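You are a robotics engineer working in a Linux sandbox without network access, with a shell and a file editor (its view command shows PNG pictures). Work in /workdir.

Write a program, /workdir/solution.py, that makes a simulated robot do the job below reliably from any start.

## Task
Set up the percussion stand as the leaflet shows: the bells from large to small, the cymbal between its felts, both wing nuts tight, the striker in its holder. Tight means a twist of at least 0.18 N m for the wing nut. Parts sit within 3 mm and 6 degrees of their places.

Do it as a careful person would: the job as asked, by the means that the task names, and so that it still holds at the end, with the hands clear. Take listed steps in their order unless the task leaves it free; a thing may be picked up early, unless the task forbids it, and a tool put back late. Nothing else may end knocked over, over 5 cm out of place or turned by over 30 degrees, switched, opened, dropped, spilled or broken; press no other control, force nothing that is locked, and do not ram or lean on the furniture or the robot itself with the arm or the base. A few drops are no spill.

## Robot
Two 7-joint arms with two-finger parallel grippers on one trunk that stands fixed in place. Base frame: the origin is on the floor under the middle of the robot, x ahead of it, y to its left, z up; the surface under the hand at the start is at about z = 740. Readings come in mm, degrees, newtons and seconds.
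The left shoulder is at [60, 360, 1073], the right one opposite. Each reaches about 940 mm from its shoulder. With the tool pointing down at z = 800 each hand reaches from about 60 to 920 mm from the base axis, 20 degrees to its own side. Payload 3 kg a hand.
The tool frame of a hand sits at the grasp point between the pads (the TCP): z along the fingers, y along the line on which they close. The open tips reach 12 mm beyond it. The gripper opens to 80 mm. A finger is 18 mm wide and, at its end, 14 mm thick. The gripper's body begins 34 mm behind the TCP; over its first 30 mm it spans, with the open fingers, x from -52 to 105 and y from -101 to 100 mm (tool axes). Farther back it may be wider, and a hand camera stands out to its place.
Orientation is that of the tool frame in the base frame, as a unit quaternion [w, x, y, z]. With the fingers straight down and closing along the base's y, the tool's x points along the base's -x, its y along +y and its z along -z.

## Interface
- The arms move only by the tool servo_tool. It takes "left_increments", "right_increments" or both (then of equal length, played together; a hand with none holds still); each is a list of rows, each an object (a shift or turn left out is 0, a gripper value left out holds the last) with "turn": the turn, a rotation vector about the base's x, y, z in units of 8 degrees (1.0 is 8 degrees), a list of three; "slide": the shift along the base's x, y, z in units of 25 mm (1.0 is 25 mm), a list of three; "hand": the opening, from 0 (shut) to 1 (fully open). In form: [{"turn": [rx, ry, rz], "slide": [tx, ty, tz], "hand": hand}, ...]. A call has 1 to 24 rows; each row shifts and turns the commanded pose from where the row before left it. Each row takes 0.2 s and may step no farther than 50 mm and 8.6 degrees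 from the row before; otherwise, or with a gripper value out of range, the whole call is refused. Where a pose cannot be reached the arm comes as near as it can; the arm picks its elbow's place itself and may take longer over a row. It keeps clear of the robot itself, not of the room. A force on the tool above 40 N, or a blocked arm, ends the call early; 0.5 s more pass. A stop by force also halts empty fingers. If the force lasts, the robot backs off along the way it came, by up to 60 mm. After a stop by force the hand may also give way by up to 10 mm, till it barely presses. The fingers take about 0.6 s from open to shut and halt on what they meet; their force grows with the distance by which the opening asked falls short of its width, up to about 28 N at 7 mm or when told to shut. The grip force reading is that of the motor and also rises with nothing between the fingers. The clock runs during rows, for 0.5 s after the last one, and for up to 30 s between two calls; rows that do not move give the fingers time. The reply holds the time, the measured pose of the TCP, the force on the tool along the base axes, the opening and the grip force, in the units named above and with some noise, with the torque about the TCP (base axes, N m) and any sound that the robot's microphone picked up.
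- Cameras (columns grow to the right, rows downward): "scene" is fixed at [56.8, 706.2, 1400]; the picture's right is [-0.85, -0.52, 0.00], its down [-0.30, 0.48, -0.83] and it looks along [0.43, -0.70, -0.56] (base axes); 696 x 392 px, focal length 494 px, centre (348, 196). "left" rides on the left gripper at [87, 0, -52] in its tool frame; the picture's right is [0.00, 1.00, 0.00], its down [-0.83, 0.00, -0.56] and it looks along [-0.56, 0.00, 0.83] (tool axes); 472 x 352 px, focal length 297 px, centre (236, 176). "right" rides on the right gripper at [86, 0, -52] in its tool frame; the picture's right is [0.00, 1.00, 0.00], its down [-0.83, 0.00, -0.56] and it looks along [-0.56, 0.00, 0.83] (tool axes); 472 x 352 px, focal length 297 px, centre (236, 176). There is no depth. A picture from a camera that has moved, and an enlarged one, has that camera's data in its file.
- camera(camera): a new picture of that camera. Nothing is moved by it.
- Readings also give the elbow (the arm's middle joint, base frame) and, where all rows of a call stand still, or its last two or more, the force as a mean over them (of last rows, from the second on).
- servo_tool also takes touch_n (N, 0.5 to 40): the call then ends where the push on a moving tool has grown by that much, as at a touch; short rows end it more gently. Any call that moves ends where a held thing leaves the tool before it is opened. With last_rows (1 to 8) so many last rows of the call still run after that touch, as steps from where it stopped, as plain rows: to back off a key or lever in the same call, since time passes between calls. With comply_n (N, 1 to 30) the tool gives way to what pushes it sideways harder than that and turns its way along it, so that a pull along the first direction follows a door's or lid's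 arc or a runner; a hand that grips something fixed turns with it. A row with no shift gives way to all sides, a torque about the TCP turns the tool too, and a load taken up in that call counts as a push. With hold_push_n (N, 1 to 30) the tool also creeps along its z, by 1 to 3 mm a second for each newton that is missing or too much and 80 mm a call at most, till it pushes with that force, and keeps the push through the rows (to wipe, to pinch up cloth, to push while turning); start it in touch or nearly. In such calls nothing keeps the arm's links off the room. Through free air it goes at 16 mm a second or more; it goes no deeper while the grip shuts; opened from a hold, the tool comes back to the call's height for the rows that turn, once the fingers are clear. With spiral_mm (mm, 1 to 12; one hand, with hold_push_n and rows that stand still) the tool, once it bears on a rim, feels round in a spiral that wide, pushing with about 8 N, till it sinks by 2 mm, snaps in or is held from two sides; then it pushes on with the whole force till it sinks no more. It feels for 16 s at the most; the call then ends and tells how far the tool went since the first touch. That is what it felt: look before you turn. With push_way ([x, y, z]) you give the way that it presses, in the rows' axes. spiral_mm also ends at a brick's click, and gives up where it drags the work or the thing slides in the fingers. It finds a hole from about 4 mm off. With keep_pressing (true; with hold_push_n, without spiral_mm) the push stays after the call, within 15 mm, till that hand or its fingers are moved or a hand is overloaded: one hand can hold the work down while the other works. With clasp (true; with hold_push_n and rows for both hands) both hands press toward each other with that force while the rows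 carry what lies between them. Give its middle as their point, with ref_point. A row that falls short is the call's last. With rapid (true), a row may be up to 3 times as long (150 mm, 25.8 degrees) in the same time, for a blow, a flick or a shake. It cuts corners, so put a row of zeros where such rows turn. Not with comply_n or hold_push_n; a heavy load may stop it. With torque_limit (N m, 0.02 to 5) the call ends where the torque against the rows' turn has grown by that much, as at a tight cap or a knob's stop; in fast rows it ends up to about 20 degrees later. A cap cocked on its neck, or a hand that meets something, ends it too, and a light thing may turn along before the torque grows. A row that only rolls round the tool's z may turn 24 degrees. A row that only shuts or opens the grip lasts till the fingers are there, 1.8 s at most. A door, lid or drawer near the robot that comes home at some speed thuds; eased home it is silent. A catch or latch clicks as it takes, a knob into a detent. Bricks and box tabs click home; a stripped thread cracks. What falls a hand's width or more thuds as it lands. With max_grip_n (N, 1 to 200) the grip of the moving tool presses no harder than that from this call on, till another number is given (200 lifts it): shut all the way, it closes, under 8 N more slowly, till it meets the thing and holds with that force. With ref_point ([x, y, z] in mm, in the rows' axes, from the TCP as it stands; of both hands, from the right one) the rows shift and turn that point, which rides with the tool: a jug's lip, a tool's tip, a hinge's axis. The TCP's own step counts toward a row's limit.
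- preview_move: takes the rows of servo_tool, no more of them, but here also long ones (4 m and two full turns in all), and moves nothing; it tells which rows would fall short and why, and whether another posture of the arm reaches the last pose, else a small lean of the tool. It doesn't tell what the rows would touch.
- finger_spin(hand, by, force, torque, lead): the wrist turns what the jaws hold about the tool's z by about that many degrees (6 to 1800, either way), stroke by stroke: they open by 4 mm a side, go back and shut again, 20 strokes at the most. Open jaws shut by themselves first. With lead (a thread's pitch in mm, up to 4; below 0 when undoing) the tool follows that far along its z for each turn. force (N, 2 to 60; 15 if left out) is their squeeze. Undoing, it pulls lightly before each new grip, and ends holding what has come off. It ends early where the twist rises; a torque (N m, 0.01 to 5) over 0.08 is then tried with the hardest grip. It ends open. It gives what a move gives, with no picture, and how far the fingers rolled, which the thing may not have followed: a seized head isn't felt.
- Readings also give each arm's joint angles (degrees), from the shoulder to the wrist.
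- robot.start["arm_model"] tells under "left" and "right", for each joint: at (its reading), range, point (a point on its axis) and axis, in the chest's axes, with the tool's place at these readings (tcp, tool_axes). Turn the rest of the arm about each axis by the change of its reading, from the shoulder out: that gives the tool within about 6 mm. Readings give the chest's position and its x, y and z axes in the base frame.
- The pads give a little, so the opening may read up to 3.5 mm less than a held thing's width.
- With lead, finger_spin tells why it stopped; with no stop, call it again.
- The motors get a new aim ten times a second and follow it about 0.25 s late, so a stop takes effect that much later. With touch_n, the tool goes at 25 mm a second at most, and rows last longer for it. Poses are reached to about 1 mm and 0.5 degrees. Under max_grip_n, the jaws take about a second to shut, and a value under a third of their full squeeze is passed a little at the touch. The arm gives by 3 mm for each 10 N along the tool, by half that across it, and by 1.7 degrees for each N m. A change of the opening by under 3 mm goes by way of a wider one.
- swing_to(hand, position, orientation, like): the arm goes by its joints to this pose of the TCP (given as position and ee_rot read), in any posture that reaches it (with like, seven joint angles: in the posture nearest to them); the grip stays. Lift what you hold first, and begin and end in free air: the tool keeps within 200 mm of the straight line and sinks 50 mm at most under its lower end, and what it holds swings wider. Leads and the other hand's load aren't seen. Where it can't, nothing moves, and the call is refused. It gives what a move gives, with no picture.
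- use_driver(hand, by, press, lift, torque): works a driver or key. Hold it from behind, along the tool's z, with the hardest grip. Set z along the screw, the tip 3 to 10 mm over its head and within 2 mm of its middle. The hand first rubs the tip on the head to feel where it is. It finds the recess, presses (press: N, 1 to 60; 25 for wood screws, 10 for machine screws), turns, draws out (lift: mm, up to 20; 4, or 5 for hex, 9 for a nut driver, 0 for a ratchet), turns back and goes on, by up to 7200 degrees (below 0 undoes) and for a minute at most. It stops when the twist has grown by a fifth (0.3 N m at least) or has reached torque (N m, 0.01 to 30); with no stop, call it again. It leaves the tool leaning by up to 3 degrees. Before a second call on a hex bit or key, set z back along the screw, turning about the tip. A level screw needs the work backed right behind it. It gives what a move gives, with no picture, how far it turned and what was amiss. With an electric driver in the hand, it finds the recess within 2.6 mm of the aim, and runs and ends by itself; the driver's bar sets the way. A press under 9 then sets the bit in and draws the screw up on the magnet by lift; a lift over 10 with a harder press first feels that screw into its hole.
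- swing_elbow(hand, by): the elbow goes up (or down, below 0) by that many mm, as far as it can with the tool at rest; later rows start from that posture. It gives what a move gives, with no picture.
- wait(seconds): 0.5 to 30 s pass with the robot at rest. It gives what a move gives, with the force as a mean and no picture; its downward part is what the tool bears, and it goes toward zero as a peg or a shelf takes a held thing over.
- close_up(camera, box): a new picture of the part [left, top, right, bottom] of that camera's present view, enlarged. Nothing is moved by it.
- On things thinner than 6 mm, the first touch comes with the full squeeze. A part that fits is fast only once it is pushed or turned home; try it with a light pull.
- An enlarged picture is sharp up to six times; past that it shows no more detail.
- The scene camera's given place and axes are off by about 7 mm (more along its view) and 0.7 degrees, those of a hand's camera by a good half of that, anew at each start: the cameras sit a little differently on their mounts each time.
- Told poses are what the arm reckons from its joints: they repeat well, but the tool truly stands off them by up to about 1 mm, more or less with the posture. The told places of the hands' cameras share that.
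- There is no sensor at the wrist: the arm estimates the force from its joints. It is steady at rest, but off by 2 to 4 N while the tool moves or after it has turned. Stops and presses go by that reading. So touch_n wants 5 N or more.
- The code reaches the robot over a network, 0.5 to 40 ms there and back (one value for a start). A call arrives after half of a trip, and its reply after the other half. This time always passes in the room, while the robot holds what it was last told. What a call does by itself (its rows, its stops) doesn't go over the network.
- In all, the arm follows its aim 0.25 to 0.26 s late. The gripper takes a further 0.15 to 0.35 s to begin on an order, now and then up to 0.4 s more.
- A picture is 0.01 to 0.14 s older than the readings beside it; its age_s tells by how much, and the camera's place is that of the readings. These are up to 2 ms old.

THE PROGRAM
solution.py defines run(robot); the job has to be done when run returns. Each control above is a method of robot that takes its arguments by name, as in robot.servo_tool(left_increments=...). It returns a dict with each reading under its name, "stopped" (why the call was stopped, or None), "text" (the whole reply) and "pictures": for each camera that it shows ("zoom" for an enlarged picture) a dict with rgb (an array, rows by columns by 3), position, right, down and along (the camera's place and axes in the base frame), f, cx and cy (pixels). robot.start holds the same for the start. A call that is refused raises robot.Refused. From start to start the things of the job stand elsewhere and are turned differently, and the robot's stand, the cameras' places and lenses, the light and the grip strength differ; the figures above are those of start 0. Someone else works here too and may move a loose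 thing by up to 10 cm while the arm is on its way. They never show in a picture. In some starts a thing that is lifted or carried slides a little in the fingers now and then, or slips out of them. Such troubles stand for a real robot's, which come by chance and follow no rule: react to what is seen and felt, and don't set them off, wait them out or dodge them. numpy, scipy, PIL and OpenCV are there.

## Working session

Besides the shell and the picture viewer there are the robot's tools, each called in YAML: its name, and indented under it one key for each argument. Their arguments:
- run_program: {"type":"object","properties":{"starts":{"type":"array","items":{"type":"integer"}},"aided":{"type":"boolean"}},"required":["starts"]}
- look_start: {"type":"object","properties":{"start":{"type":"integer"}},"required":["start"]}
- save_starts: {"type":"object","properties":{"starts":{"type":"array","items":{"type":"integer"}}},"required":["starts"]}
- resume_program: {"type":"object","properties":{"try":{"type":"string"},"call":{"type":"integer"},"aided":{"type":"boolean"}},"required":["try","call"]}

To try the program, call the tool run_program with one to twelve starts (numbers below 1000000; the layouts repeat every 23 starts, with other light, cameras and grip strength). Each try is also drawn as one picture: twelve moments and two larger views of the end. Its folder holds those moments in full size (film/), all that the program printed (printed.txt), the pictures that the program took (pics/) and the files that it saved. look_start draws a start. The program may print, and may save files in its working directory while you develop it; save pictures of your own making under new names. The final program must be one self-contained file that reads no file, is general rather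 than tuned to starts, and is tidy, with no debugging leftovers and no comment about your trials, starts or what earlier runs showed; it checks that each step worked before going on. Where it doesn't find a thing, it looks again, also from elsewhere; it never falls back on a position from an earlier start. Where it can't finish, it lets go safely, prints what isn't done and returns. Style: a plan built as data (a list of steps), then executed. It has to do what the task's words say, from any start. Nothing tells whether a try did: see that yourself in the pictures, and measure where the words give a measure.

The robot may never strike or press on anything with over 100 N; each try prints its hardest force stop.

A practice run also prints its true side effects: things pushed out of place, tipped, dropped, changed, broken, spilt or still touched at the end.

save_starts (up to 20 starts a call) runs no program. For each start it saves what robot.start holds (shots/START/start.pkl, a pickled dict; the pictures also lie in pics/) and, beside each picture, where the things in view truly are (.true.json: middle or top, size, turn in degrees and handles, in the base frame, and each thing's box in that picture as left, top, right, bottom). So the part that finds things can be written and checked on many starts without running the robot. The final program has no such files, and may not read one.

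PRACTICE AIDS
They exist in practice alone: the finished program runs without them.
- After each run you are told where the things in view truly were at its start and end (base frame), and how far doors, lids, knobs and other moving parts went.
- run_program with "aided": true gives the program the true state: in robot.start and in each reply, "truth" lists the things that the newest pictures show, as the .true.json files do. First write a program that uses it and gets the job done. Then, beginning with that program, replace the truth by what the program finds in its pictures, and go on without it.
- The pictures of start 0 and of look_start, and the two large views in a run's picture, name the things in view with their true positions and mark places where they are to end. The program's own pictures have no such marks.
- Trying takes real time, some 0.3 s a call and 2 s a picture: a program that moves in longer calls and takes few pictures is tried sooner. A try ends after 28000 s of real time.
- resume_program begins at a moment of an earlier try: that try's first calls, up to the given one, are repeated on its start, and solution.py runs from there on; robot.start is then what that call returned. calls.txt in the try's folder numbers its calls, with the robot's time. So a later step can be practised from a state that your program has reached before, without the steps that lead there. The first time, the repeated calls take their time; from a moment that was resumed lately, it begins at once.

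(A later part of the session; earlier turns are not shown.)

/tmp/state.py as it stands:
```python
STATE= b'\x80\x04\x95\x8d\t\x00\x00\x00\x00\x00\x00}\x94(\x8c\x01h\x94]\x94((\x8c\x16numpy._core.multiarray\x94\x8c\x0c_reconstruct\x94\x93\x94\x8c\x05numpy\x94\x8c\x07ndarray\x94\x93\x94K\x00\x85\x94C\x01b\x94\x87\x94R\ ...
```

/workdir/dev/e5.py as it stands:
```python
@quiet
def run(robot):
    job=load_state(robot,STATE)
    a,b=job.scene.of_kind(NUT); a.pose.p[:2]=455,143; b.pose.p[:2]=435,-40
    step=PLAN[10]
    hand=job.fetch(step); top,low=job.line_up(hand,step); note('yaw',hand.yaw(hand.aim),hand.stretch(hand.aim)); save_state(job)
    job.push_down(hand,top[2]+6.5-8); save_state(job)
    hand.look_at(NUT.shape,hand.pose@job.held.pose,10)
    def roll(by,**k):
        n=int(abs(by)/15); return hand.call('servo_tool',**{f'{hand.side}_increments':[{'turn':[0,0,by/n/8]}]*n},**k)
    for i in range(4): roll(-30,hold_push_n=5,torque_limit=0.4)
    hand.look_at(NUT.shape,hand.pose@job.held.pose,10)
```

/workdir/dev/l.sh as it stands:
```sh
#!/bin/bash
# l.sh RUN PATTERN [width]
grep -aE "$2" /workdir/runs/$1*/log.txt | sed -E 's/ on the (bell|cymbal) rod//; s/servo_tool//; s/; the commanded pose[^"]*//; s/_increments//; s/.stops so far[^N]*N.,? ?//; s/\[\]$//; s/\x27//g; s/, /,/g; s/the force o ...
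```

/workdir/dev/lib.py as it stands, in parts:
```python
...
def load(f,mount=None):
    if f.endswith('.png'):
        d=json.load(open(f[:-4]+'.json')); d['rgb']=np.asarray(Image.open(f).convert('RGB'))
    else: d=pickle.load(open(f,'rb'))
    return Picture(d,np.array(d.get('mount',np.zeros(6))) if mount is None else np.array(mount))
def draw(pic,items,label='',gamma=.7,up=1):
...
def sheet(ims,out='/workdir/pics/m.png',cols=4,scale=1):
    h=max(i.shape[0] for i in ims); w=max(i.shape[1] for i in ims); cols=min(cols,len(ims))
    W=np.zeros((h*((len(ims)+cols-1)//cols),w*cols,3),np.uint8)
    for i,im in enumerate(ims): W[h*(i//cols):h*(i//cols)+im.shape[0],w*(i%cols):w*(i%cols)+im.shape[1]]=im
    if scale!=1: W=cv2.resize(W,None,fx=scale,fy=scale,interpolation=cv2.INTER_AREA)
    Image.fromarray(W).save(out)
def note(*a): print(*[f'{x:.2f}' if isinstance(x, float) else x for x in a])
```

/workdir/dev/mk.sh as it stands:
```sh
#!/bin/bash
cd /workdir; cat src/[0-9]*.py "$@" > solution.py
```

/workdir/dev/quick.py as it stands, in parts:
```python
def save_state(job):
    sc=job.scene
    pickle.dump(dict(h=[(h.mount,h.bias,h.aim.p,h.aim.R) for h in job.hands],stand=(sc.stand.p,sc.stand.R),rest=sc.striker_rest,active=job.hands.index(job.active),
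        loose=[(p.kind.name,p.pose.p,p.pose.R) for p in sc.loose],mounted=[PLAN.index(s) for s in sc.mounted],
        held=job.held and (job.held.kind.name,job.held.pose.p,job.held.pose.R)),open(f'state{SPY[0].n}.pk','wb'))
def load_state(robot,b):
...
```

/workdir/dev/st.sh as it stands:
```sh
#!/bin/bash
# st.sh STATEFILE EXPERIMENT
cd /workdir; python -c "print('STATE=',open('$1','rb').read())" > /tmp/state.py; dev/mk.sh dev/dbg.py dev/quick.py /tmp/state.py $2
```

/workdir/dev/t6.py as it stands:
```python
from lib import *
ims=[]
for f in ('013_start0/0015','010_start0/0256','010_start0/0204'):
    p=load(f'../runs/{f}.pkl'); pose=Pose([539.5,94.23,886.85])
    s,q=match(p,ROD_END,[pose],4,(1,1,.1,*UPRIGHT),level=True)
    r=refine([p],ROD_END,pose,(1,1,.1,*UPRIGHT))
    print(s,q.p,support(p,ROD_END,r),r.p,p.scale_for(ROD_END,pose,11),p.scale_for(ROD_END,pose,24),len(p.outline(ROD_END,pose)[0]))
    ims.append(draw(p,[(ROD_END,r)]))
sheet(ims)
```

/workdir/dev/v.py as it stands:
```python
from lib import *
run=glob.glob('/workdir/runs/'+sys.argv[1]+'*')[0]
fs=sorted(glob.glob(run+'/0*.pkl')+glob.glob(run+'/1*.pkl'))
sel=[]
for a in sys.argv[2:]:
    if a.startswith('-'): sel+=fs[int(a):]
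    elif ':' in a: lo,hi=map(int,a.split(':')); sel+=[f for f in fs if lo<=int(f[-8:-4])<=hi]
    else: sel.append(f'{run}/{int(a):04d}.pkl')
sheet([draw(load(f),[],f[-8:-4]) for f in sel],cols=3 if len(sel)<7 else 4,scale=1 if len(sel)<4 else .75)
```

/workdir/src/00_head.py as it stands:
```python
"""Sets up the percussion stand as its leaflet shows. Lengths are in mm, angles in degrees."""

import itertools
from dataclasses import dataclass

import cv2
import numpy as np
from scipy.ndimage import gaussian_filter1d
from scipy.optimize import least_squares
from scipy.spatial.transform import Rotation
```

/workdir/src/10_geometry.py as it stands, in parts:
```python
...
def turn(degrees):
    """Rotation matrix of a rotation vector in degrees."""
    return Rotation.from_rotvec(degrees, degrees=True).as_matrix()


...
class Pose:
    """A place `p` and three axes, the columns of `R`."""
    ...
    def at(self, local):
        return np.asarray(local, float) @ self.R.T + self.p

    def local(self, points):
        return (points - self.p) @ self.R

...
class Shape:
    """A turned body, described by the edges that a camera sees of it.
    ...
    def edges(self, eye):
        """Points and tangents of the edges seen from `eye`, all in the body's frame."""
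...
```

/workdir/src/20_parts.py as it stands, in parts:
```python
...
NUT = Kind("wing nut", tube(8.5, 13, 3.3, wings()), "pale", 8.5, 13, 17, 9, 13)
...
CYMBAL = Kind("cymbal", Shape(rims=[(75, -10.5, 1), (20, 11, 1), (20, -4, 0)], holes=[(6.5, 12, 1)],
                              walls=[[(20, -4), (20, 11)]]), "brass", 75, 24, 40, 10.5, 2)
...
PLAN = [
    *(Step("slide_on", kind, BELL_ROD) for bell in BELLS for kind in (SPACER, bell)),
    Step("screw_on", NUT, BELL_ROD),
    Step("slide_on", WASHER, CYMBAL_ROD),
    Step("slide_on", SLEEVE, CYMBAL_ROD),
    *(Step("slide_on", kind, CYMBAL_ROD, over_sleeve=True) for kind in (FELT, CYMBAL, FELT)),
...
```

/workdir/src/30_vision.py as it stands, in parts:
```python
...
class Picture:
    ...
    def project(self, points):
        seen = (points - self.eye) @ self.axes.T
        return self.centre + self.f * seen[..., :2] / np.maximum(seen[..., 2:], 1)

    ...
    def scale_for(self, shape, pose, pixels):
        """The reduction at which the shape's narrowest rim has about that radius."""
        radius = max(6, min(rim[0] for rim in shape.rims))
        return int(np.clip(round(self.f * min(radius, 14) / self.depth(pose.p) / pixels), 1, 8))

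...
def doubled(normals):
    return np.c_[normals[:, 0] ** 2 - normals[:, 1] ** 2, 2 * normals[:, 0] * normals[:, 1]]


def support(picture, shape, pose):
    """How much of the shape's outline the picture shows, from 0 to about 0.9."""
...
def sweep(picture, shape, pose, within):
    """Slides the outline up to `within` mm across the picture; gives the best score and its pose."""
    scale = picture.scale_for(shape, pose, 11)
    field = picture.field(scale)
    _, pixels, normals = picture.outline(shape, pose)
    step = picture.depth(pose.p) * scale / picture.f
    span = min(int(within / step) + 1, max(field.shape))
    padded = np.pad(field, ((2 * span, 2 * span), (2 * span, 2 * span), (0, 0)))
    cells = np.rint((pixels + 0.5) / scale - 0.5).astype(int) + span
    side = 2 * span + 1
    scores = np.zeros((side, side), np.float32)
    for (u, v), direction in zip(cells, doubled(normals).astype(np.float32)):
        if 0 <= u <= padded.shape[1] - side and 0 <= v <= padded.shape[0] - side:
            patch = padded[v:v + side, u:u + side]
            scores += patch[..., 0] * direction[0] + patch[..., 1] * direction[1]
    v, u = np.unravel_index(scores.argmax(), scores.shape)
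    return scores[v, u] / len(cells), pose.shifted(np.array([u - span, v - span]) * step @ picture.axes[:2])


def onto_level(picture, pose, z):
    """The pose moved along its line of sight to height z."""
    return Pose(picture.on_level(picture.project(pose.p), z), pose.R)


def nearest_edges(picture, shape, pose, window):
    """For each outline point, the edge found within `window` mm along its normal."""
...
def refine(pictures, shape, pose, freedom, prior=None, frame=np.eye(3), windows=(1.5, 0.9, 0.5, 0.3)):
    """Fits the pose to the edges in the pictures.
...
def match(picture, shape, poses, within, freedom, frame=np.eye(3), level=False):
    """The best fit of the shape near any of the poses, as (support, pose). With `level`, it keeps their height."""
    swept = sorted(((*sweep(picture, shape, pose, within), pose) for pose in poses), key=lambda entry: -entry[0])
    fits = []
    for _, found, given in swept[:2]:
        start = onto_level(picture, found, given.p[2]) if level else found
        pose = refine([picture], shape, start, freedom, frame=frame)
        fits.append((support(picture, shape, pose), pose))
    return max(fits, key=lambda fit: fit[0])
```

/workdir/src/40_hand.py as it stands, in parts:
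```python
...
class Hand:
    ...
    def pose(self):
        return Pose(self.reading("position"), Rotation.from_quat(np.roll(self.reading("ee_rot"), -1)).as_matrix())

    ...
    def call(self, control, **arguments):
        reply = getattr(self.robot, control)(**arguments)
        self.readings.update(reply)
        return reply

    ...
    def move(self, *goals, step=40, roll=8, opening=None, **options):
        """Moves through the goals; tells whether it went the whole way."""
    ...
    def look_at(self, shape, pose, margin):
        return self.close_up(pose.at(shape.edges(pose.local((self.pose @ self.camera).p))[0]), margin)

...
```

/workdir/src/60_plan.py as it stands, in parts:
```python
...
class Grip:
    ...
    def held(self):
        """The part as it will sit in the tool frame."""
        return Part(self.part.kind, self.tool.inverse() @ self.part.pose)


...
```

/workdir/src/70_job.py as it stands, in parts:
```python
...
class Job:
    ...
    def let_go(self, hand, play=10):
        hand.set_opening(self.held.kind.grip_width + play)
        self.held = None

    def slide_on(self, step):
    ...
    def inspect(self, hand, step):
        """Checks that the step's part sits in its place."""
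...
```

View /workdir/pics/m.png

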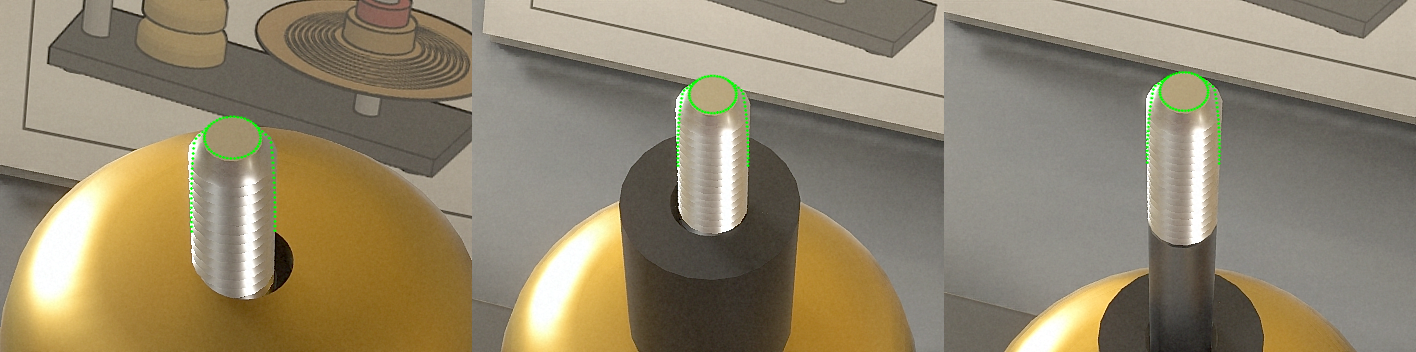

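```bash
cd /workdir && python - <<'E'
p='src/30_vision.py'; s=open(p).read()
s=s.replace('''        """The reduction at which the shape's narrowest rim has about that radius."""
        radius = max(6, min(rim[0] for rim in shape.rims))
''','''        """The reduction at which the shape's body has about that radius."""
        radius = max(wall[:, 0].max() for wall in shape.walls)
''')
a=s.index("    fits = []\n    for _, found, given in swept[:2]:")
s=s[:a]+'''    starts = [onto_level(picture, found, given.p[2]) if level else found for _, found, given in swept[:2]]
    fits = [refine([picture], shape, start, freedom, frame=frame) for start in (*starts, poses[0])[:2]]
    return max(((support(picture, shape, pose), pose) for pose in fits), key=lambda fit: fit[0])

'''
a=s.index("    scores = np.zeros((side, side), np.float32)"); b=s.index("    v, u = np.unravel_index(scores.argmax()")
s=s[:a]+'''    inside = ((cells >= 0) & (cells <= np.array(padded.shape[:0:-1]) - side)).all(1)
    patches = sliding_window_view(padded, (side, side), axis=(1, 2))[:, cells[inside, 1], cells[inside, 0]]
    scores = np.tensordot(doubled(normals)[inside].T.astype(np.float32), patches, 2)
'''+s[b:]
s=s.replace("np.pad(field, ((2 * span, 2 * span), (2 * span, 2 * span), (0, 0)))","np.pad(np.moveaxis(field, 2, 0), ((0, 0), (2 * span, 2 * span), (2 * span, 2 * span)))")
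open(p,'w').write(s)
p='src/00_head.py'; s=open(p).read()
s=s.replace("from scipy.ndimage","from numpy.lib.stride_tricks import sliding_window_view\nfrom scipy.ndimage")
open(p,'w').write(s)
E
cd dev; sed -i 's/539.5,94.23/539.66,94.24/' t6.py; python t6.py; cd ..; dev/st.sh runs/010_start0/state266.pk dev/e5.py
```

```text
0.6115970089129713 [539.62  94.29 886.87] 0.6115970089129713 [539.62  94.29 886.87] 4 2 96
0.5590750100199622 [539.39  94.25 886.86] 0.559021106806305 [539.39  94.26 886.86] 3 2 96
0.6087769514573395 [539.78  94.24 886.86] 0.6087366763852232 [539.78  94.24 886.86] 3 2 96
```

resume_program:
  try: "010_start0"
  call: 266

```text
start 0: the program ran to its end; ended at 614 s after 25 calls; force stops 1, the hardest at 40 N; side effects: perc nut is still touched; picture: runs/014_start0/film.png
truly, at the start (base frame, mm): bell spacer middle [304.0, 109.0, 750.0], turned 144.0 degrees; cup bell middle [465.0, 285.0, 757.0], turned 90.0 degrees; bell spacer middle [537.0, 194.0, 758.0], turned 141.0 degrees; cup bell middle [370.0, 195.0, 757.0], turned 90.0 degrees; bell spacer middle [459.0, 44.0, 758.0], turned 170.0 degrees; cup bell middle [560.0, 285.0, 757.0], turned 90.0 degrees; bell spacer middle [426.0, -109.0, 758.0], turned -95.0 degrees; cup bell middle [370.0, 285.0, 757.0], turned 90.0 degrees; bell spacer middle [389.0, -116.0, 758.0], turned -102.0 degrees; cup bell middle [478.0, 205.0, 757.0], turned 86.0 degrees; seat washer middle [440.0, -170.0, 754.0], turned 90.0 degrees; cymbal sleeve middle [462.0, -266.0, 760.0], turned -64.0 degrees; cymbal felt middle [365.0, -175.0, 754.0], turned 90.0 degrees; china cymbal middle [560.0, -202.0, 760.0], turned 90.0 degrees; cymbal felt middle [376.0, -247.0, 754.0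], turned -32.0 degrees; bell striker middle [614.0, 217.0, 820.0], turned 90.0 degrees
truly, at the end (base frame, mm): cup bell middle [540.0, 95.0, 776.0], turned 6.0 degrees; cup bell middle [540.0, 95.0, 799.0], turned 104.0 degrees; cup bell middle [540.0, 95.0, 821.0], turned 0.0 degrees; cup bell middle [540.0, 96.0, 844.0], turned 51.0 degrees; cup bell middle [540.0, 95.0, 866.0], turned 17.0 degrees; seat washer middle [440.0, -170.0, 754.0], turned 90.0 degrees; cymbal sleeve middle [462.0, -266.0, 760.0], turned -64.0 degrees; cymbal felt middle [365.0, -175.0, 754.0], turned 90.0 degrees; china cymbal middle [560.0, -202.0, 760.0], turned 90.0 degrees; cymbal felt middle [376.0, -247.0, 754.0], turned -32.0 degrees; bell striker middle [614.0, 217.0, 820.0], turned 90.0 degrees; wing nut middle [455.0, 143.0, 759.0], turned 50.0 degrees; wing nut middle [540.0, 95.0, 892.0], turned 98.0 degrees; percussion stand middle [540.0, 40.0, 818.0], turned -90.0 degrees; work board middle [580.0, 20.0, 761.0], turned -90.0 degrees; percussion leaflet middle [742.0, -40.0, 881.0], turned -90.0 degrees
```

```bash
cd /workdir && dev/l.sh 014 '.' | tail -n +19 | grep -v settle; cd dev; python v.py 014 -3
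```

```text
15 close_up {camera: right,box: [194,183,272,241]}
# 15 guide wing nut 0.62 [539.6   94.24 886.83] [-0.07  0.    0.02]
16 close_up {camera: right,box: [149,224,321,352]}
# 16 held wing nut 0.50 [ 0.59 -0.12  8.21] [ 0.87 -0.36 -0.15] [-0.39  0.72] 16.20
17  {right: 3} t=607.4 p=[540.0,94.5,907.7] o=16.2 g=28.3 F=[0.1,-0.3,0.1] T=[0.05,0.15,-0.1] J=[28,30,16,101,-10,48,34] 
18  {right: 2} t=608.3 p=[539.9,94.3,904.0] o=16.2 g=27.8 F=[-0.4,-0.7,0.5] T=[0.05,0.22,-0.09] J=[28,31,16,101,-10,48,34] 
# 18 yaw 15.00 (571.9745404232948,-73.29942300343328)
19  {right: 4,touch_n: 7} t=610.2 p=[539.7,94.1,894.6] o=16.2 g=28.1 F=[0.1,-0.5,2.2] T=[-0.1,-0.04,0.06] J=[28,32,16,101,-11,47,34] 
# 19 push [539.18  93.93 886.39] 1.06 [ 0.1 -0.5  2.2]
20 close_up {camera: right,box: [139,211,328,352]}
21  {right: 2,hold_push_n: 5,torque_limit: 0.4} t=611.1 p=[539.7,94.2,894.5] o=16.2 g=28.1 F=[1.4,-0.1,4.5] T=[-0.2,0.42,-0.16] J=[34,31,10,102,-7,46,63] 
22  {right: 2,hold_push_n: 5,torque_limit: 0.4} t=612.0 p=[539.7,94.3,894.4] o=16.2 g=28.0 F=[0.8,-0.4,7.2] T=[-0.2,0.4,-0.16] J=[39,30,4,102,-4,46,91] 
23  {right: 2,hold_push_n: 5,torque_limit: 0.4} t=613.0 p=[539.8,94.4,894.4] o=16.2 g=27.8 F=[1.3,2.0,3.8] T=[-0.24,0.42,-0.23] J=[44,31,0,101,0,46,119] 
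24  {right: 2,hold_push_n: 5,torque_limit: 0.4} t=613.9 p=[539.5,97.5,893.5] o=16.2 g=28.2 F=[8.3,3.6,0.5] T=[-0.23,0.41,-0.29] J=[56,32,-14,100,11,48,119] [stopped in row 2 (right hand): the force on the tool passed its limit at 
25 close_up {camera: right,box: [139,211,328,352]}
```

```bash
cd /workdir && tail -8 runs/014_start0/calls.txt | cut -c1-100; ls runs/014_start0/*.pk; cat > dev/e6.py <<'E'
@quiet
def run(robot):
    job=load_state(robot,STATE); hand=job.hands[1]
    def roll(by,op=None,**k):
        n=int(abs(by)/20)+1; rows=[{'turn':[0,0,by/n/8]} for _ in range(n)]
        if op is not None: rows=[{'hand':op/80}]+rows+[{},{'hand':0}]
        return hand.call('servo_tool',**{f'{hand.side}_increments':rows},**k)
    roll(-20,hold_push_n=4,torque_limit=0.4)
    for i in range(18):
        roll(180,op=50)
        r=roll(-180,hold_push_n=4,torque_limit=0.4)
        if i%4==0: hand.look_at(NUT.shape,hand.pose@job.held.pose,10)
        if r['stopped']: break
    hand.call('servo_tool',right_increments=[{},{},{}])
    hand.look_at(NUT.shape,hand.pose@job.held.pose,10)
    hand.aim=hand.pose; save_state(job)
E
dev/st.sh runs/014_start0/state19.pk dev/e6.py
```

```text
284 608.3 s servo_tool
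285 610.2 s servo_tool
286 610.2 s close_up
287 611.1 s servo_tool
288 612.0 s servo_tool
289 613.0 s servo_tool
290 613.9 s servo_tool
291 613.9 s close_up
runs/014_start0/state18.pk
runs/014_start0/state19.pk
```

resume_program:
  try: "014_start0"
  call: 285

```text
start 0: the program ran to its end; ended at 719 s after 37 calls; force stops 0; side effects: perc bell is still touched; perc nut is still touched; picture: runs/015_start0/film.png
truly, at the start (base frame, mm): bell spacer middle [304.0, 109.0, 750.0], turned 144.0 degrees; cup bell middle [465.0, 285.0, 757.0], turned 90.0 degrees; bell spacer middle [537.0, 194.0, 758.0], turned 141.0 degrees; cup bell middle [370.0, 195.0, 757.0], turned 90.0 degrees; bell spacer middle [459.0, 44.0, 758.0], turned 170.0 degrees; cup bell middle [560.0, 285.0, 757.0], turned 90.0 degrees; bell spacer middle [426.0, -109.0, 758.0], turned -95.0 degrees; cup bell middle [370.0, 285.0, 757.0], turned 90.0 degrees; bell spacer middle [389.0, -116.0, 758.0], turned -102.0 degrees; cup bell middle [478.0, 205.0, 757.0], turned 86.0 degrees; seat washer middle [440.0, -170.0, 754.0], turned 90.0 degrees; cymbal sleeve middle [462.0, -266.0, 760.0], turned -64.0 degrees; cymbal felt middle [365.0, -175.0, 754.0], turned 90.0 degrees; china cymbal middle [560.0, -202.0, 760.0], turned 90.0 degrees; cymbal felt middle [376.0, -247.0, 754.0], turned -32.0 degrees; bell striker middle [614.0, 217.0, 820.0], turned 90.0 degrees
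truly, at the end (base frame, mm): cup bell middle [540.0, 95.0, 776.0], turned -16.0 degrees; cup bell middle [539.0, 96.0, 799.0], turned 66.0 degrees; cup bell middle [539.0, 95.0, 821.0], turned -57.0 degrees; cup bell middle [539.0, 95.0, 844.0], turned -86.0 degrees; cup bell middle [539.0, 96.0, 866.0], turned -10.0 degrees; seat washer middle [440.0, -170.0, 754.0], turned 90.0 degrees; cymbal sleeve middle [462.0, -266.0, 760.0], turned -64.0 degrees; cymbal felt middle [365.0, -175.0, 754.0], turned 90.0 degrees; china cymbal middle [560.0, -202.0, 760.0], turned 90.0 degrees; cymbal felt middle [376.0, -247.0, 754.0], turned -32.0 degrees; bell striker middle [614.0, 217.0, 820.0], turned 90.0 degrees; wing nut middle [455.0, 143.0, 759.0], turned 50.0 degrees; wing nut middle [540.0, 96.0, 885.0], turned -8.0 degrees; percussion stand middle [540.0, 41.0, 818.0], turned -90.0 degrees; work board middle [580.0, 20.0, 761.0], turned -90.0 degrees; percussion leaflet middle [742.0, -40.0, 881.0], turned -90.0 degrees
```

```bash
cd /workdir && dev/l.sh 015 'hold|CRASH|stopped|right: 3' 330 | sed 's/{right.*4}//'; dev/l.sh 015 'right: 13' | tail -3;  cd dev; python v.py 015 -3
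```

```text
3   t=611.2 p=[539.9,94.3,894.4] o=16.2 g=27.8 F=[1.4,0.0,4.3] T=[-0.19,0.39,-0.12] J=[32,31,12,102,-8,46,53] 
5   t=619.1 p=[540.0,94.3,891.8] o=16.5 g=28.1 F=[1.3,0.6,5.0] T=[-0.27,0.25,-0.11] J=[34,31,10,102,-7,46,53] 
8   t=626.7 p=[539.9,94.4,889.6] o=16.5 g=27.9 F=[0.7,0.8,3.6] T=[-0.28,0.01,-0.15] J=[35,31,8,102,-6,46,52] 
10   t=633.5 p=[540.4,94.1,887.0] o=16.5 g=28.3 F=[2.5,2.4,5.4] T=[-0.38,0.16,-0.05] J=[36,31,7,102,-5,45,52] 
12   t=641.5 p=[539.4,94.4,886.3] o=16.5 g=27.7 F=[-0.4,-0.5,4.0] T=[-0.2,0.17,-0.13] J=[37,31,6,102,-5,45,51] 
14   t=649.2 p=[539.3,94.6,886.3] o=16.2 g=28.3 F=[1.1,-1.5,6.5] T=[-0.32,0.11,-0.15] J=[37,31,6,102,-4,45,51] 
17   t=657.5 p=[539.8,94.5,886.3] o=16.2 g=27.8 F=[2.6,2.2,3.4] T=[-0.24,0.0,-0.13] J=[38,31,5,102,-4,45,51] 
19   t=665.5 p=[539.4,94.7,886.6] o=16.2 g=28.0 F=[-0.1,0.2,5.9] T=[-0.27,0.14,-0.07] J=[38,31,5,102,-4,45,51] 
21   t=672.9 p=[539.6,94.7,886.6] o=16.2 g=27.9 F=[0.4,1.0,2.9] T=[-0.46,0.04,-0.16] J=[38,31,5,102,-3,45,50] 
23   t=680.6 p=[539.8,94.7,886.7] o=15.7 g=27.9 F=[2.2,2.7,4.2] T=[-0.17,0.09,-0.13] J=[38,31,5,102,-4,45,50] 
26   t=688.7 p=[539.2,94.9,886.2] o=15.4 g=28.0 F=[-0.3,1.2,4.0] T=[-0.15,0.03,-0.22] J=[39,31,5,102,-3,45,51] 
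28   t=696.6 p=[538.4,95.1,886.6] o=15.4 g=28.1 F=[-2.4,1.7,4.7] T=[-0.56,-0.05,-0.22] J=[38,31,5,102,-3,45,50] 
30   t=704.2 p=[538.9,95.1,886.6] o=15.4 g=28.1 F=[0.0,0.2,4.7] T=[-0.33,-0.02,-0.16] J=[39,31,5,102,-3,45,50] 
32   t=711.9 p=[538.9,95.0,886.2] o=15.4 g=28.2 F=[0.2,3.0,3.5] T=[-0.4,0.03,-0.08] J=[39,31,4,102,-3,45,50] 
35   t=718.3 p=[539.7,94.9,886.2] o=16.7 g=27.7 F=[2.7,-0.2,-1.8] T=[-0.03,-0.5,0.8] J=[16,36,30,100,-22,49,-79] [stopped in row 4 (right hand): the torque grew by the amount asked
```

```bash
cd /workdir && dev/l.sh 015 '^(4|7|9|31|34|36) ' 200; cat > dev/e7.py <<'E'
@quiet
def run(robot):
    job=load_state(robot,STATE); hand=job.hands[1]
    def roll(by,**k): hand.move(Pose(hand.aim.p,turn(Z*by)@hand.aim.R),**k)
    for by in (2,2,2,-2,-2,-2,-3,-3,-3,-3,-3,-3): roll(by)
    job.let_go(hand,33); job.inspect(hand,PLAN[10]); save_state(job)
    for step in PLAN[11:16]:
        note('STEP',step,_time.process_time()); job.slide_on(step); save_state(job)
E
dev/st.sh runs/015_start0/state37.pk dev/e7.py; tail -1 runs/015_start0/calls.txt
```

```text
4  {right: 13} t=616.3 p=[539.8,94.2,892.8] o=16.5 g=27.6 F=[0.0,1.3,-3.2] T=[0.0,-0.4,0.23] J=[7,40,42,99,-33,54,-111] 
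7  {right: 13} t=624.0 p=[539.9,94.4,890.2] o=16.5 g=27.9 F=[-0.1,1.2,-2.7] T=[-0.02,-0.47,0.32] J=[8,40,40,99,-32,53,-112] 
9  {right: 13} t=630.8 p=[539.3,94.5,887.7] o=16.5 g=27.6 F=[-0.3,1.9,-1.5] T=[0.07,-0.51,0.16] J=[9,39,39,99,-31,52,-113] 
31  {right: 13} t=708.7 p=[540.0,94.7,886.7] o=15.4 g=27.8 F=[0.7,0.2,0.8] T=[0.12,-0.36,0.2] J=[11,38,36,99,-28,52,-114] 
34  {right: 13} t=717.0 p=[539.4,95.1,886.3] o=15.4 g=28.0 F=[-2.8,-2.6,0.8] T=[0.06,-0.43,0.28] J=[11,38,36,99,-28,51,-114] 
36  {right: 3} t=719.4 p=[539.7,94.9,886.2] o=16.7 g=28.3 F=[3.3,0.5,-1.8] T=[-0.13,-0.46,0.83] J=[16,36,30,100,-22,49,-79] 
322 719.4 s close_up
```

resume_program:
  try: "015_start0"
  call: 322

```text
start 0: the program ran to its end; ended at 960 s after 103 calls; force stops 0; side effects: none; picture: runs/016_start0/film.png
truly, at the start (base frame, mm): bell spacer middle [304.0, 109.0, 750.0], turned 144.0 degrees; cup bell middle [465.0, 285.0, 757.0], turned 90.0 degrees; bell spacer middle [537.0, 194.0, 758.0], turned 141.0 degrees; cup bell middle [370.0, 195.0, 757.0], turned 90.0 degrees; bell spacer middle [459.0, 44.0, 758.0], turned 170.0 degrees; cup bell middle [560.0, 285.0, 757.0], turned 90.0 degrees; bell spacer middle [426.0, -109.0, 758.0], turned -95.0 degrees; cup bell middle [370.0, 285.0, 757.0], turned 90.0 degrees; bell spacer middle [389.0, -116.0, 758.0], turned -102.0 degrees; cup bell middle [478.0, 205.0, 757.0], turned 86.0 degrees; seat washer middle [440.0, -170.0, 754.0], turned 90.0 degrees; cymbal sleeve middle [462.0, -266.0, 760.0], turned -64.0 degrees; cymbal felt middle [365.0, -175.0, 754.0], turned 90.0 degrees; china cymbal middle [560.0, -202.0, 760.0], turned 90.0 degrees; cymbal felt middle [376.0, -247.0, 754.0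], turned -32.0 degrees; bell striker middle [614.0, 217.0, 820.0], turned 90.0 degrees
truly, at the end (base frame, mm): cup bell middle [541.0, 95.0, 776.0], turned -16.0 degrees; cup bell middle [541.0, 96.0, 798.0], turned 65.0 degrees; cup bell middle [541.0, 96.0, 821.0], turned -57.0 degrees; cup bell middle [541.0, 96.0, 843.0], turned -87.0 degrees; cup bell middle [541.0, 96.0, 866.0], turned -11.0 degrees; seat washer middle [540.0, -29.0, 810.0], turned 104.0 degrees; cymbal sleeve middle [540.0, -30.0, 824.0], turned -39.0 degrees; cymbal felt middle [540.0, -29.0, 818.0], turned 103.0 degrees; china cymbal middle [560.0, -202.0, 760.0], turned 90.0 degrees; cymbal felt middle [376.0, -247.0, 754.0], turned -32.0 degrees; bell striker middle [614.0, 217.0, 819.0], turned 90.0 degrees; wing nut middle [455.0, 143.0, 759.0], turned 50.0 degrees; wing nut middle [541.0, 96.0, 885.0], turned -8.0 degrees; work board middle [580.0, 20.0, 761.0], turned -90.0 degrees; percussion stand middle [541.0, 41.0, 818.0], turned -91.0 degrees; percussion leaflet middle [742.0, -40.0, 881.0], turned -90.0 degrees
```

```bash
cd /workdir && dev/l.sh 016 '^([3-9]|1[0-5]) ' 200 | sed 's/{right: 1}//'; dev/l.sh 016 '^#.*(STEP|held|guide|push|inspect|feel|CRASH|take)' 400
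```

```text
3   t=720.1 p=[539.5,94.9,886.2] o=16.5 g=27.8 F=[0.5,-0.6,-1.7] T=[0.0,-0.48,0.54] J=[16,36,30,100,-22,50,-80] 
4   t=720.8 p=[539.4,95.0,886.3] o=16.2 g=27.8 F=[0.2,-0.1,-1.9] T=[0.02,-0.45,0.25] J=[16,36,30,100,-22,50,-81] 
5   t=721.5 p=[539.5,94.9,886.3] o=15.9 g=28.1 F=[-0.8,-1.1,-1.8] T=[0.15,-0.53,0.28] J=[16,36,31,100,-23,50,-83] 
6   t=722.2 p=[539.4,95.0,886.3] o=15.9 g=28.0 F=[0.1,-1.2,-2.4] T=[0.25,-0.59,0.48] J=[16,36,30,100,-23,49,-82] 
7   t=723.0 p=[539.3,95.0,886.3] o=16.2 g=28.1 F=[1.6,-0.1,-2.7] T=[0.0,-0.35,0.75] J=[16,36,30,100,-22,49,-80] 
8   t=723.7 p=[539.3,95.0,886.2] o=16.5 g=28.1 F=[0.9,-1.0,-3.5] T=[0.08,-0.43,1.1] J=[16,36,30,100,-22,50,-79] 
9   t=724.4 p=[539.1,95.2,886.0] o=17.6 g=27.9 F=[-0.5,-0.4,-2.9] T=[0.18,-0.39,1.29] J=[17,36,29,100,-22,49,-77] 
10   t=725.1 p=[539.0,95.2,885.9] o=18.9 g=28.3 F=[0.0,0.2,-2.5] T=[0.04,-0.47,1.61] J=[17,36,29,100,-21,49,-74] 
11   t=725.8 p=[538.6,95.1,885.9] o=20.2 g=28.2 F=[-2.7,-1.0,-2.0] T=[-0.01,-0.37,1.74] J=[17,36,29,100,-21,49,-72] 
12   t=726.5 p=[537.8,95.2,886.2] o=21.9 g=28.2 F=[-4.0,-2.9,-1.5] T=[0.01,-0.45,2.0] J=[18,35,28,100,-21,49,-69] 
13   t=727.2 p=[537.3,95.3,886.2] o=23.8 g=28.0 F=[-6.6,-2.4,-1.9] T=[0.01,-0.5,2.19] J=[18,35,28,100,-20,48,-67] 
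14   t=727.9 p=[538.1,95.6,886.4] o=25.7 g=28.7 F=[-6.6,-1.6,-1.9] T=[0.12,-0.53,2.1] J=[18,35,27,100,-19,48,-64] 
15   t=728.8 p=[539.6,95.4,886.3] o=49.7 g=0.0 F=[-0.3,0.1,-3.3] T=[-0.05,-0.43,0.18] J=[19,35,27,100,-19,48,-61] 
# 17 inspect wing nut 0.37 [540.01  95.2  879.7 ] [ 0.35  0.96 -1.11] 0.57 True
# 17 STEP seat washer 1.21
# 21 take seat washer right [ 438.76 -170.17  761.24] 15.00 0.00 52 9.39
# 27 held seat washer 0.66 [-0.38 -0.17  7.74] [-0.38  0.63 -0.92] [-0.38 -2.62] 33.80
# 30 guide seat washer 0.62 [538.63 -30.27 849.53] [-0.05  0.49  0.02]
# 31 held seat washer 0.59 [-0.38 -0.01  7.98] [0.01 0.16 0.25] [-0.38 -3.04] 33.80
# 35 push [539.01 -30.08 809.83] 0.52 [-0.9  1.6 -0.1]
# 38 inspect seat washer 0.48 [538.76 -29.62 808.67] [ 0.08  1.14 -0.14] 0.10 True
# 38 STEP sleeve 37.23
# 42 take sleeve right [ 460.13 -266.76  767.87] 5.00 0.02 28 8.96
# 48 held sleeve 0.68 [-0.32 -0.3   7.95] [-0.   -0.57 -0.53] [-0.35 -0.08] 10.80
# 51 guide sleeve 0.63 [539.01 -30.02 849.53] [0.33 0.74 0.02]
# 52 held sleeve 0.58 [-0.28  0.04  7.49] [ 0.04  0.34 -0.47] [-0.37  0.1 ] 10.80
# 55 push [538.89 -29.62 844.71] 20.90 [ 0.2 -0.8 -0.1]
# 56 push [538.79 -29.62 844.71] 20.90 [ 0.5 -0.3  0.4]
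# 57 feel [ 0.3 -0.1 -0.1] -0.10 [-2.2 -0.6  7.1]
# 58 feel [ 0.4  0.  -0.1] -0.10 [-3.6 -3.2  8.3]
# 59 feel [ 0.3 -0.1 -0.1] -0.10 [-1.  -3.5  7.5]
# 60 feel [ 0.3 -0.2 -0.1] -0.10 [ 1.  -1.1  6.4]
# 61 feel [ 0.4 -0.3 -0.1] -0.10 [-2.8  0.8  7.2]
# 62 feel [ 0.5 -0.2 -0.1] -0.10 [-4.5 -2.3  9. ]
# 63 feel [ 0.7  0.1 -0.5] -0.50 [-5.6 -5.4 10. ]
# 64 feel [ 0.6  0.1 -0.5] -0.50 [-2.7 -5.8  8.9]
# 65 feel [ 0.3  0.1 -0.5] -0.50 [ 1.9 -4.4  7.2]
# 66 feel [-0.1  0.1 -0.2] -0.20 [ 2.3 -1.4  6.3]
# 67 feel [ 0.   0.  -0.2] -0.20 [-0.3  0.6  6.5]
# 68 feel [ 0.2 -1.4 -3.3] -3.30 [-1.6  2.4  1.6]
# 69 push [539.08 -30.87 824.32] 0.51 [-1.   2.7 -0.4]
# 72 inspect sleeve 0.57 [538.95 -30.86 823.83] [ 0.27 -0.11  0.52] 0.14 True
# 72 STEP felt 71.73
# 76 take felt right [ 363.8  -175.03  761.78] 15.00 0.00 48 11.33
# 82 held felt 0.63 [-0.88 -0.5   8.76] [-0.63 -0.67 -0.22] [-0.19  0.18] 29.70
# 85 guide felt 0.58 [539.33 -30.58 835.82] [0.65 0.18 0.01]
# 86 held felt 0.54 [-1.17  0.05  8.38] [-0.3   0.55 -0.38] [-0.19  0.14] 29.70
# 90 push [539.77 -30.41 818.02] 0.71 [0.3 0.3 0.6]
# 93 inspect felt 0.58 [539.4  -30.35 816.41] [ 0.72  0.41 -0.4 ] 0.22 True
# 93 STEP cymbal 120.68
# 94 guide cymbal 0.59 [538.82 -30.92 835.82] [ 0.14 -0.17  0.01]
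# 98 take cymbal right [ 558.1  -202.42  770.41] 10.00 0.01 56 8.93
# 103 CRASH hand = self.fetch(step) | File "solution.py",line 1100,in fetch | self.take(grip) | File "solution.py",line 1062,in take | raise Trouble(f"the fingers missed the {part.kind.name}") | <run_path>.Trouble: the fingers missed the cymbal | 
```

```bash
cd /workdir && dev/l.sh 016 '^(9[5-9]|10[0-9]|# 9[5-9]|# 10[0-2]) |sound|crack|heard' 200; cd dev; cat > t7.py <<'E'
from lib import *
ims=[]
for f in ('0096','0100'):
    try: p=load(f'../runs/016_start0/{f}.pkl')
    except Exception: p=load(f'../runs/016_start0/{int(f)+1:04d}.pkl')
    r=refine([p],CYMBAL.shape,Pose([558.1,-202.4,759.9]),(9,9,5,.1,.1,.1)); print(r.p)
    ims.append(draw(p,[(CYMBAL.shape,r)],up=1.5))
sheet(ims)
E
python t7.py
```

```text
95 preview_move {right: 5} [every row is in reach]
96  {right: 7} t=941.3 p=[536.7,-209.1,945.8] o=55.9 g=0.1 F=[0.5,1.4,0.6] T=[-0.19,0.22,-0.16] J=[-13,2,31,136,-2,41,9] 
97 close_up {camera: right,box: [105,0,366,195]}
# 97 recheck cymbal 0.62 [ 558.1  -202.42  759.91] [ 0.1  -0.42  0.91] [-0. -0.  1.]
98 preview_move {right: 4} [every row is in reach]
# 98 take cymbal right [ 558.1  -202.42  770.41] 10.00 0.01 56 8.93
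99  {right: 5} t=955.2 p=[558.1,-202.3,814.5] o=55.9 g=0.1 F=[-0.1,0.9,1.8] T=[-0.09,0.17,-0.08] J=[-7,24,22,131,-20,26,21] 
100 close_up {camera: right,box: [38,0,421,285]}
# 100 recheck cymbal 0.66 [ 557.43 -202.55  759.9 ] [-0.67 -0.13 -0.01] [-0. -0.  1.]
101  {right: 10,touch_n: 8} t=957.8 p=[557.4,-202.4,769.5] o=55.9 g=0.0 F=[-0.8,-0.2,0.0] T=[-0.07,-0.17,0.16] J=[-4,31,19,130,-26,22,26] 
102  {right: 1} t=959.4 p=[557.0,-202.7,769.6] o=42.7 g=28.2 F=[-1.0,0.4,-1.0] T=[-0.03,-0.25,0.1] J=[-4,31,19,130,-26,22,26] 
103  {right: 1} t=960.3 p=[557.0,-202.7,769.6] o=56.7 g=0.0 F=[-1.2,-0.3,-1.2] T=[-0.01,-0.15,0.06] J=[-4,31,19,130,-26,22,26] 
[ 558.1  -202.42  759.93]
[ 557.15 -202.6   760.25]
```

View /workdir/pics/m.png

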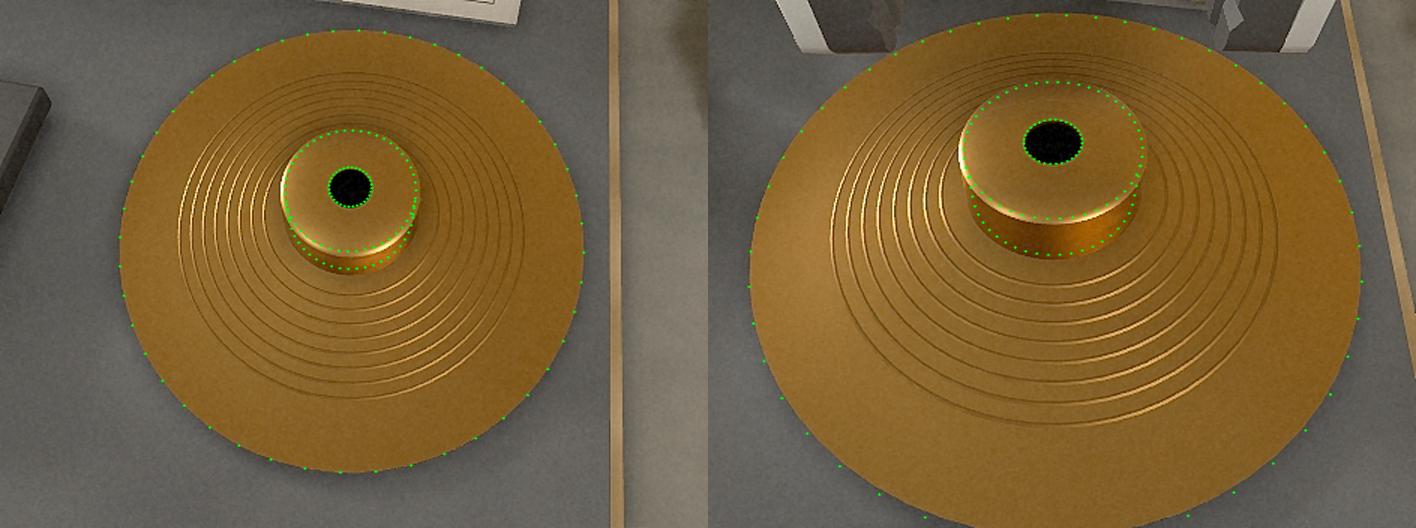

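```bash
cd /workdir/dev; cat > fd.py <<'E'
from lib import *
def fitdims(P,make,x0,pose,sig=3,psig=(9,9,3,.01,.01,.01),wins=(3,2,1.5,1,.6,.4,.4)):
    x0=np.array(x0,float); n=len(x0); u=np.r_[x0,np.zeros(6)]
    def ps(u): return Pose(pose.p+u[n:n+3],turn(u[n+3:])@pose.R)
    for w in wins:
        # edge points are matched to the nearest model point after each change
        M=[(p,nearest_edges(p,make(u[:n]),ps(u),w)) for p in P]; base=[make(u[:n]).edges(ps(u).local(p.eye))[0] for p in P]; eyes=[ps(u).local(p.eye) for p in P]
        def res(v):
            out=[(v[:n]-x0)/sig,v[n:]/np.array(psig)]
            for (p,(pts,e,nm,wt)),eye in zip(M,eyes):
                new=make(v[:n]).edges(eye)[0]; k=np.linalg.norm(pts[:,None]-new[None],axis=2).argmin(1)
                out.append(wt*((p.project(ps(v).at(new[k]))-e)*nm).sum(1))
            return np.concatenate(out)
        r0=res(u); J=np.array([(res(u+1e-3*d)-r0)/1e-3 for d in np.eye(len(u))]).T; J[np.abs(J)>60]=0
        W=1/np.sqrt(1+(r0/max(.5,w))**2); W[:n+6]=1
        u=u-np.linalg.lstsq(J*W[:,None],r0*W,rcond=None)[0]
    return u[:n],ps(u)
E
cat > t7.py <<'E'
from fd import *
P=[load(f'../runs/016_start0/{f}.pkl') for f in ('0097','0100')]
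mk=lambda x: Shape(rims=[(x[0],x[1],1),(x[2],x[3],1),(x[4],x[5],0)],holes=[(x[6],12,1)],walls=[[(x[4],x[5]),(x[2],x[3])]])
x,q=fitdims(P,mk,[74,-7,21.5,10,21.5,-3,6.5],Pose([558.1,-202.4,759]),psig=(9,9,.3,.01,.01,.01)); print(x,q.p,[support(p,mk(x),q) for p in P])
sheet([draw(p,[(mk(x),q)],up=1.2) for p in P])
E
python t7.py; grep -h -A12 cymbal\" ../shots/0/pics/*scene.true.json | tr -d ' \n' | cut -c1-200
```

```text
[74.24 -7.69 21.23 11.73 21.32 -3.89  6.5 ] [ 558.58 -201.82  759.  ] [0.18230445865388395, 0.23830346069785668]
{"time_s":0.0,"things":[{"name":"bellspacer","centre":[304.0,109.0,750.0],"size":[16.0,16.0,20.0],"yaw":144.0,"tilt":0,"foot_top_z":[740.0,760.0],"box":[407,283,417,298]},{"name":"cupbell","centre":[4
```

View /workdir/pics/m.png

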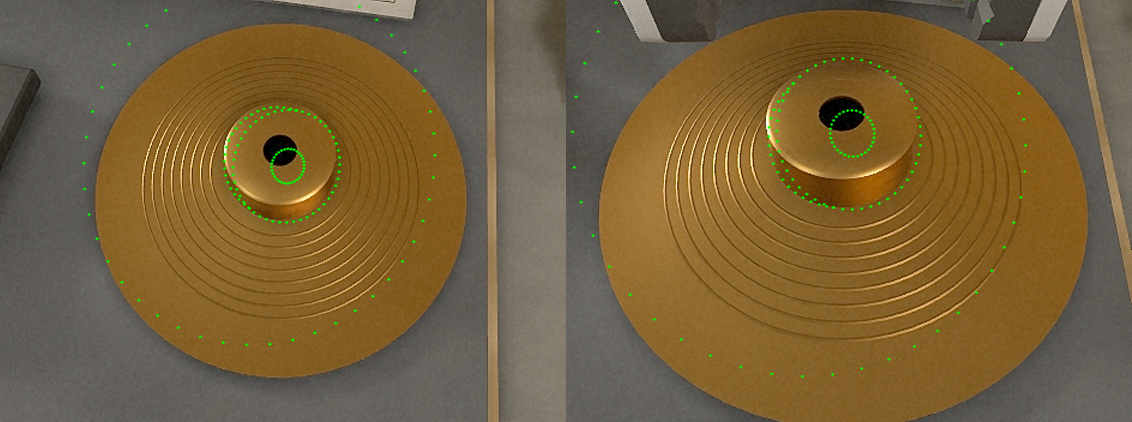

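```bash
cd /workdir/dev; sed -i 's/J\[np.abs(J)>60\]=0/J[n+6:][np.abs(J[n+6:])>60]=0/' fd.py; python t7.py; python -c "
import json
for t in json.load(open('../shots/0/pics/000_scene.true.json'))['things']:
    if 'china' in t['name'] or 'striker' in t['name']: print(t)"; ls ../pics | head -30
```

```text
[74.86 -8.92 21.4  11.14 21.8  -3.29  6.43] [ 557.97 -202.47  759.1 ] [0.8263328519343823, 0.7719337539412662]
{'name': 'china cymbal', 'centre': [560.0, -202.0, 760.0], 'size': [150.0, 146.0, 24.0], 'yaw': 90.0, 'tilt': 0, 'foot_top_z': [748.0, 772.0], 'box': [343, 159, 404, 191]}
{'name': 'bell striker', 'centre': [614.0, 217.0, 820.0], 'size': [13.0, 13.0, 135.0], 'yaw': 90.0, 'tilt': 2, 'foot_top_z': [752.0, 887.0], 'box': [228, 206, 241, 252]}
all_scene.png
all_scene2.png
leaf.png
m.png
m2.png
v.png
```

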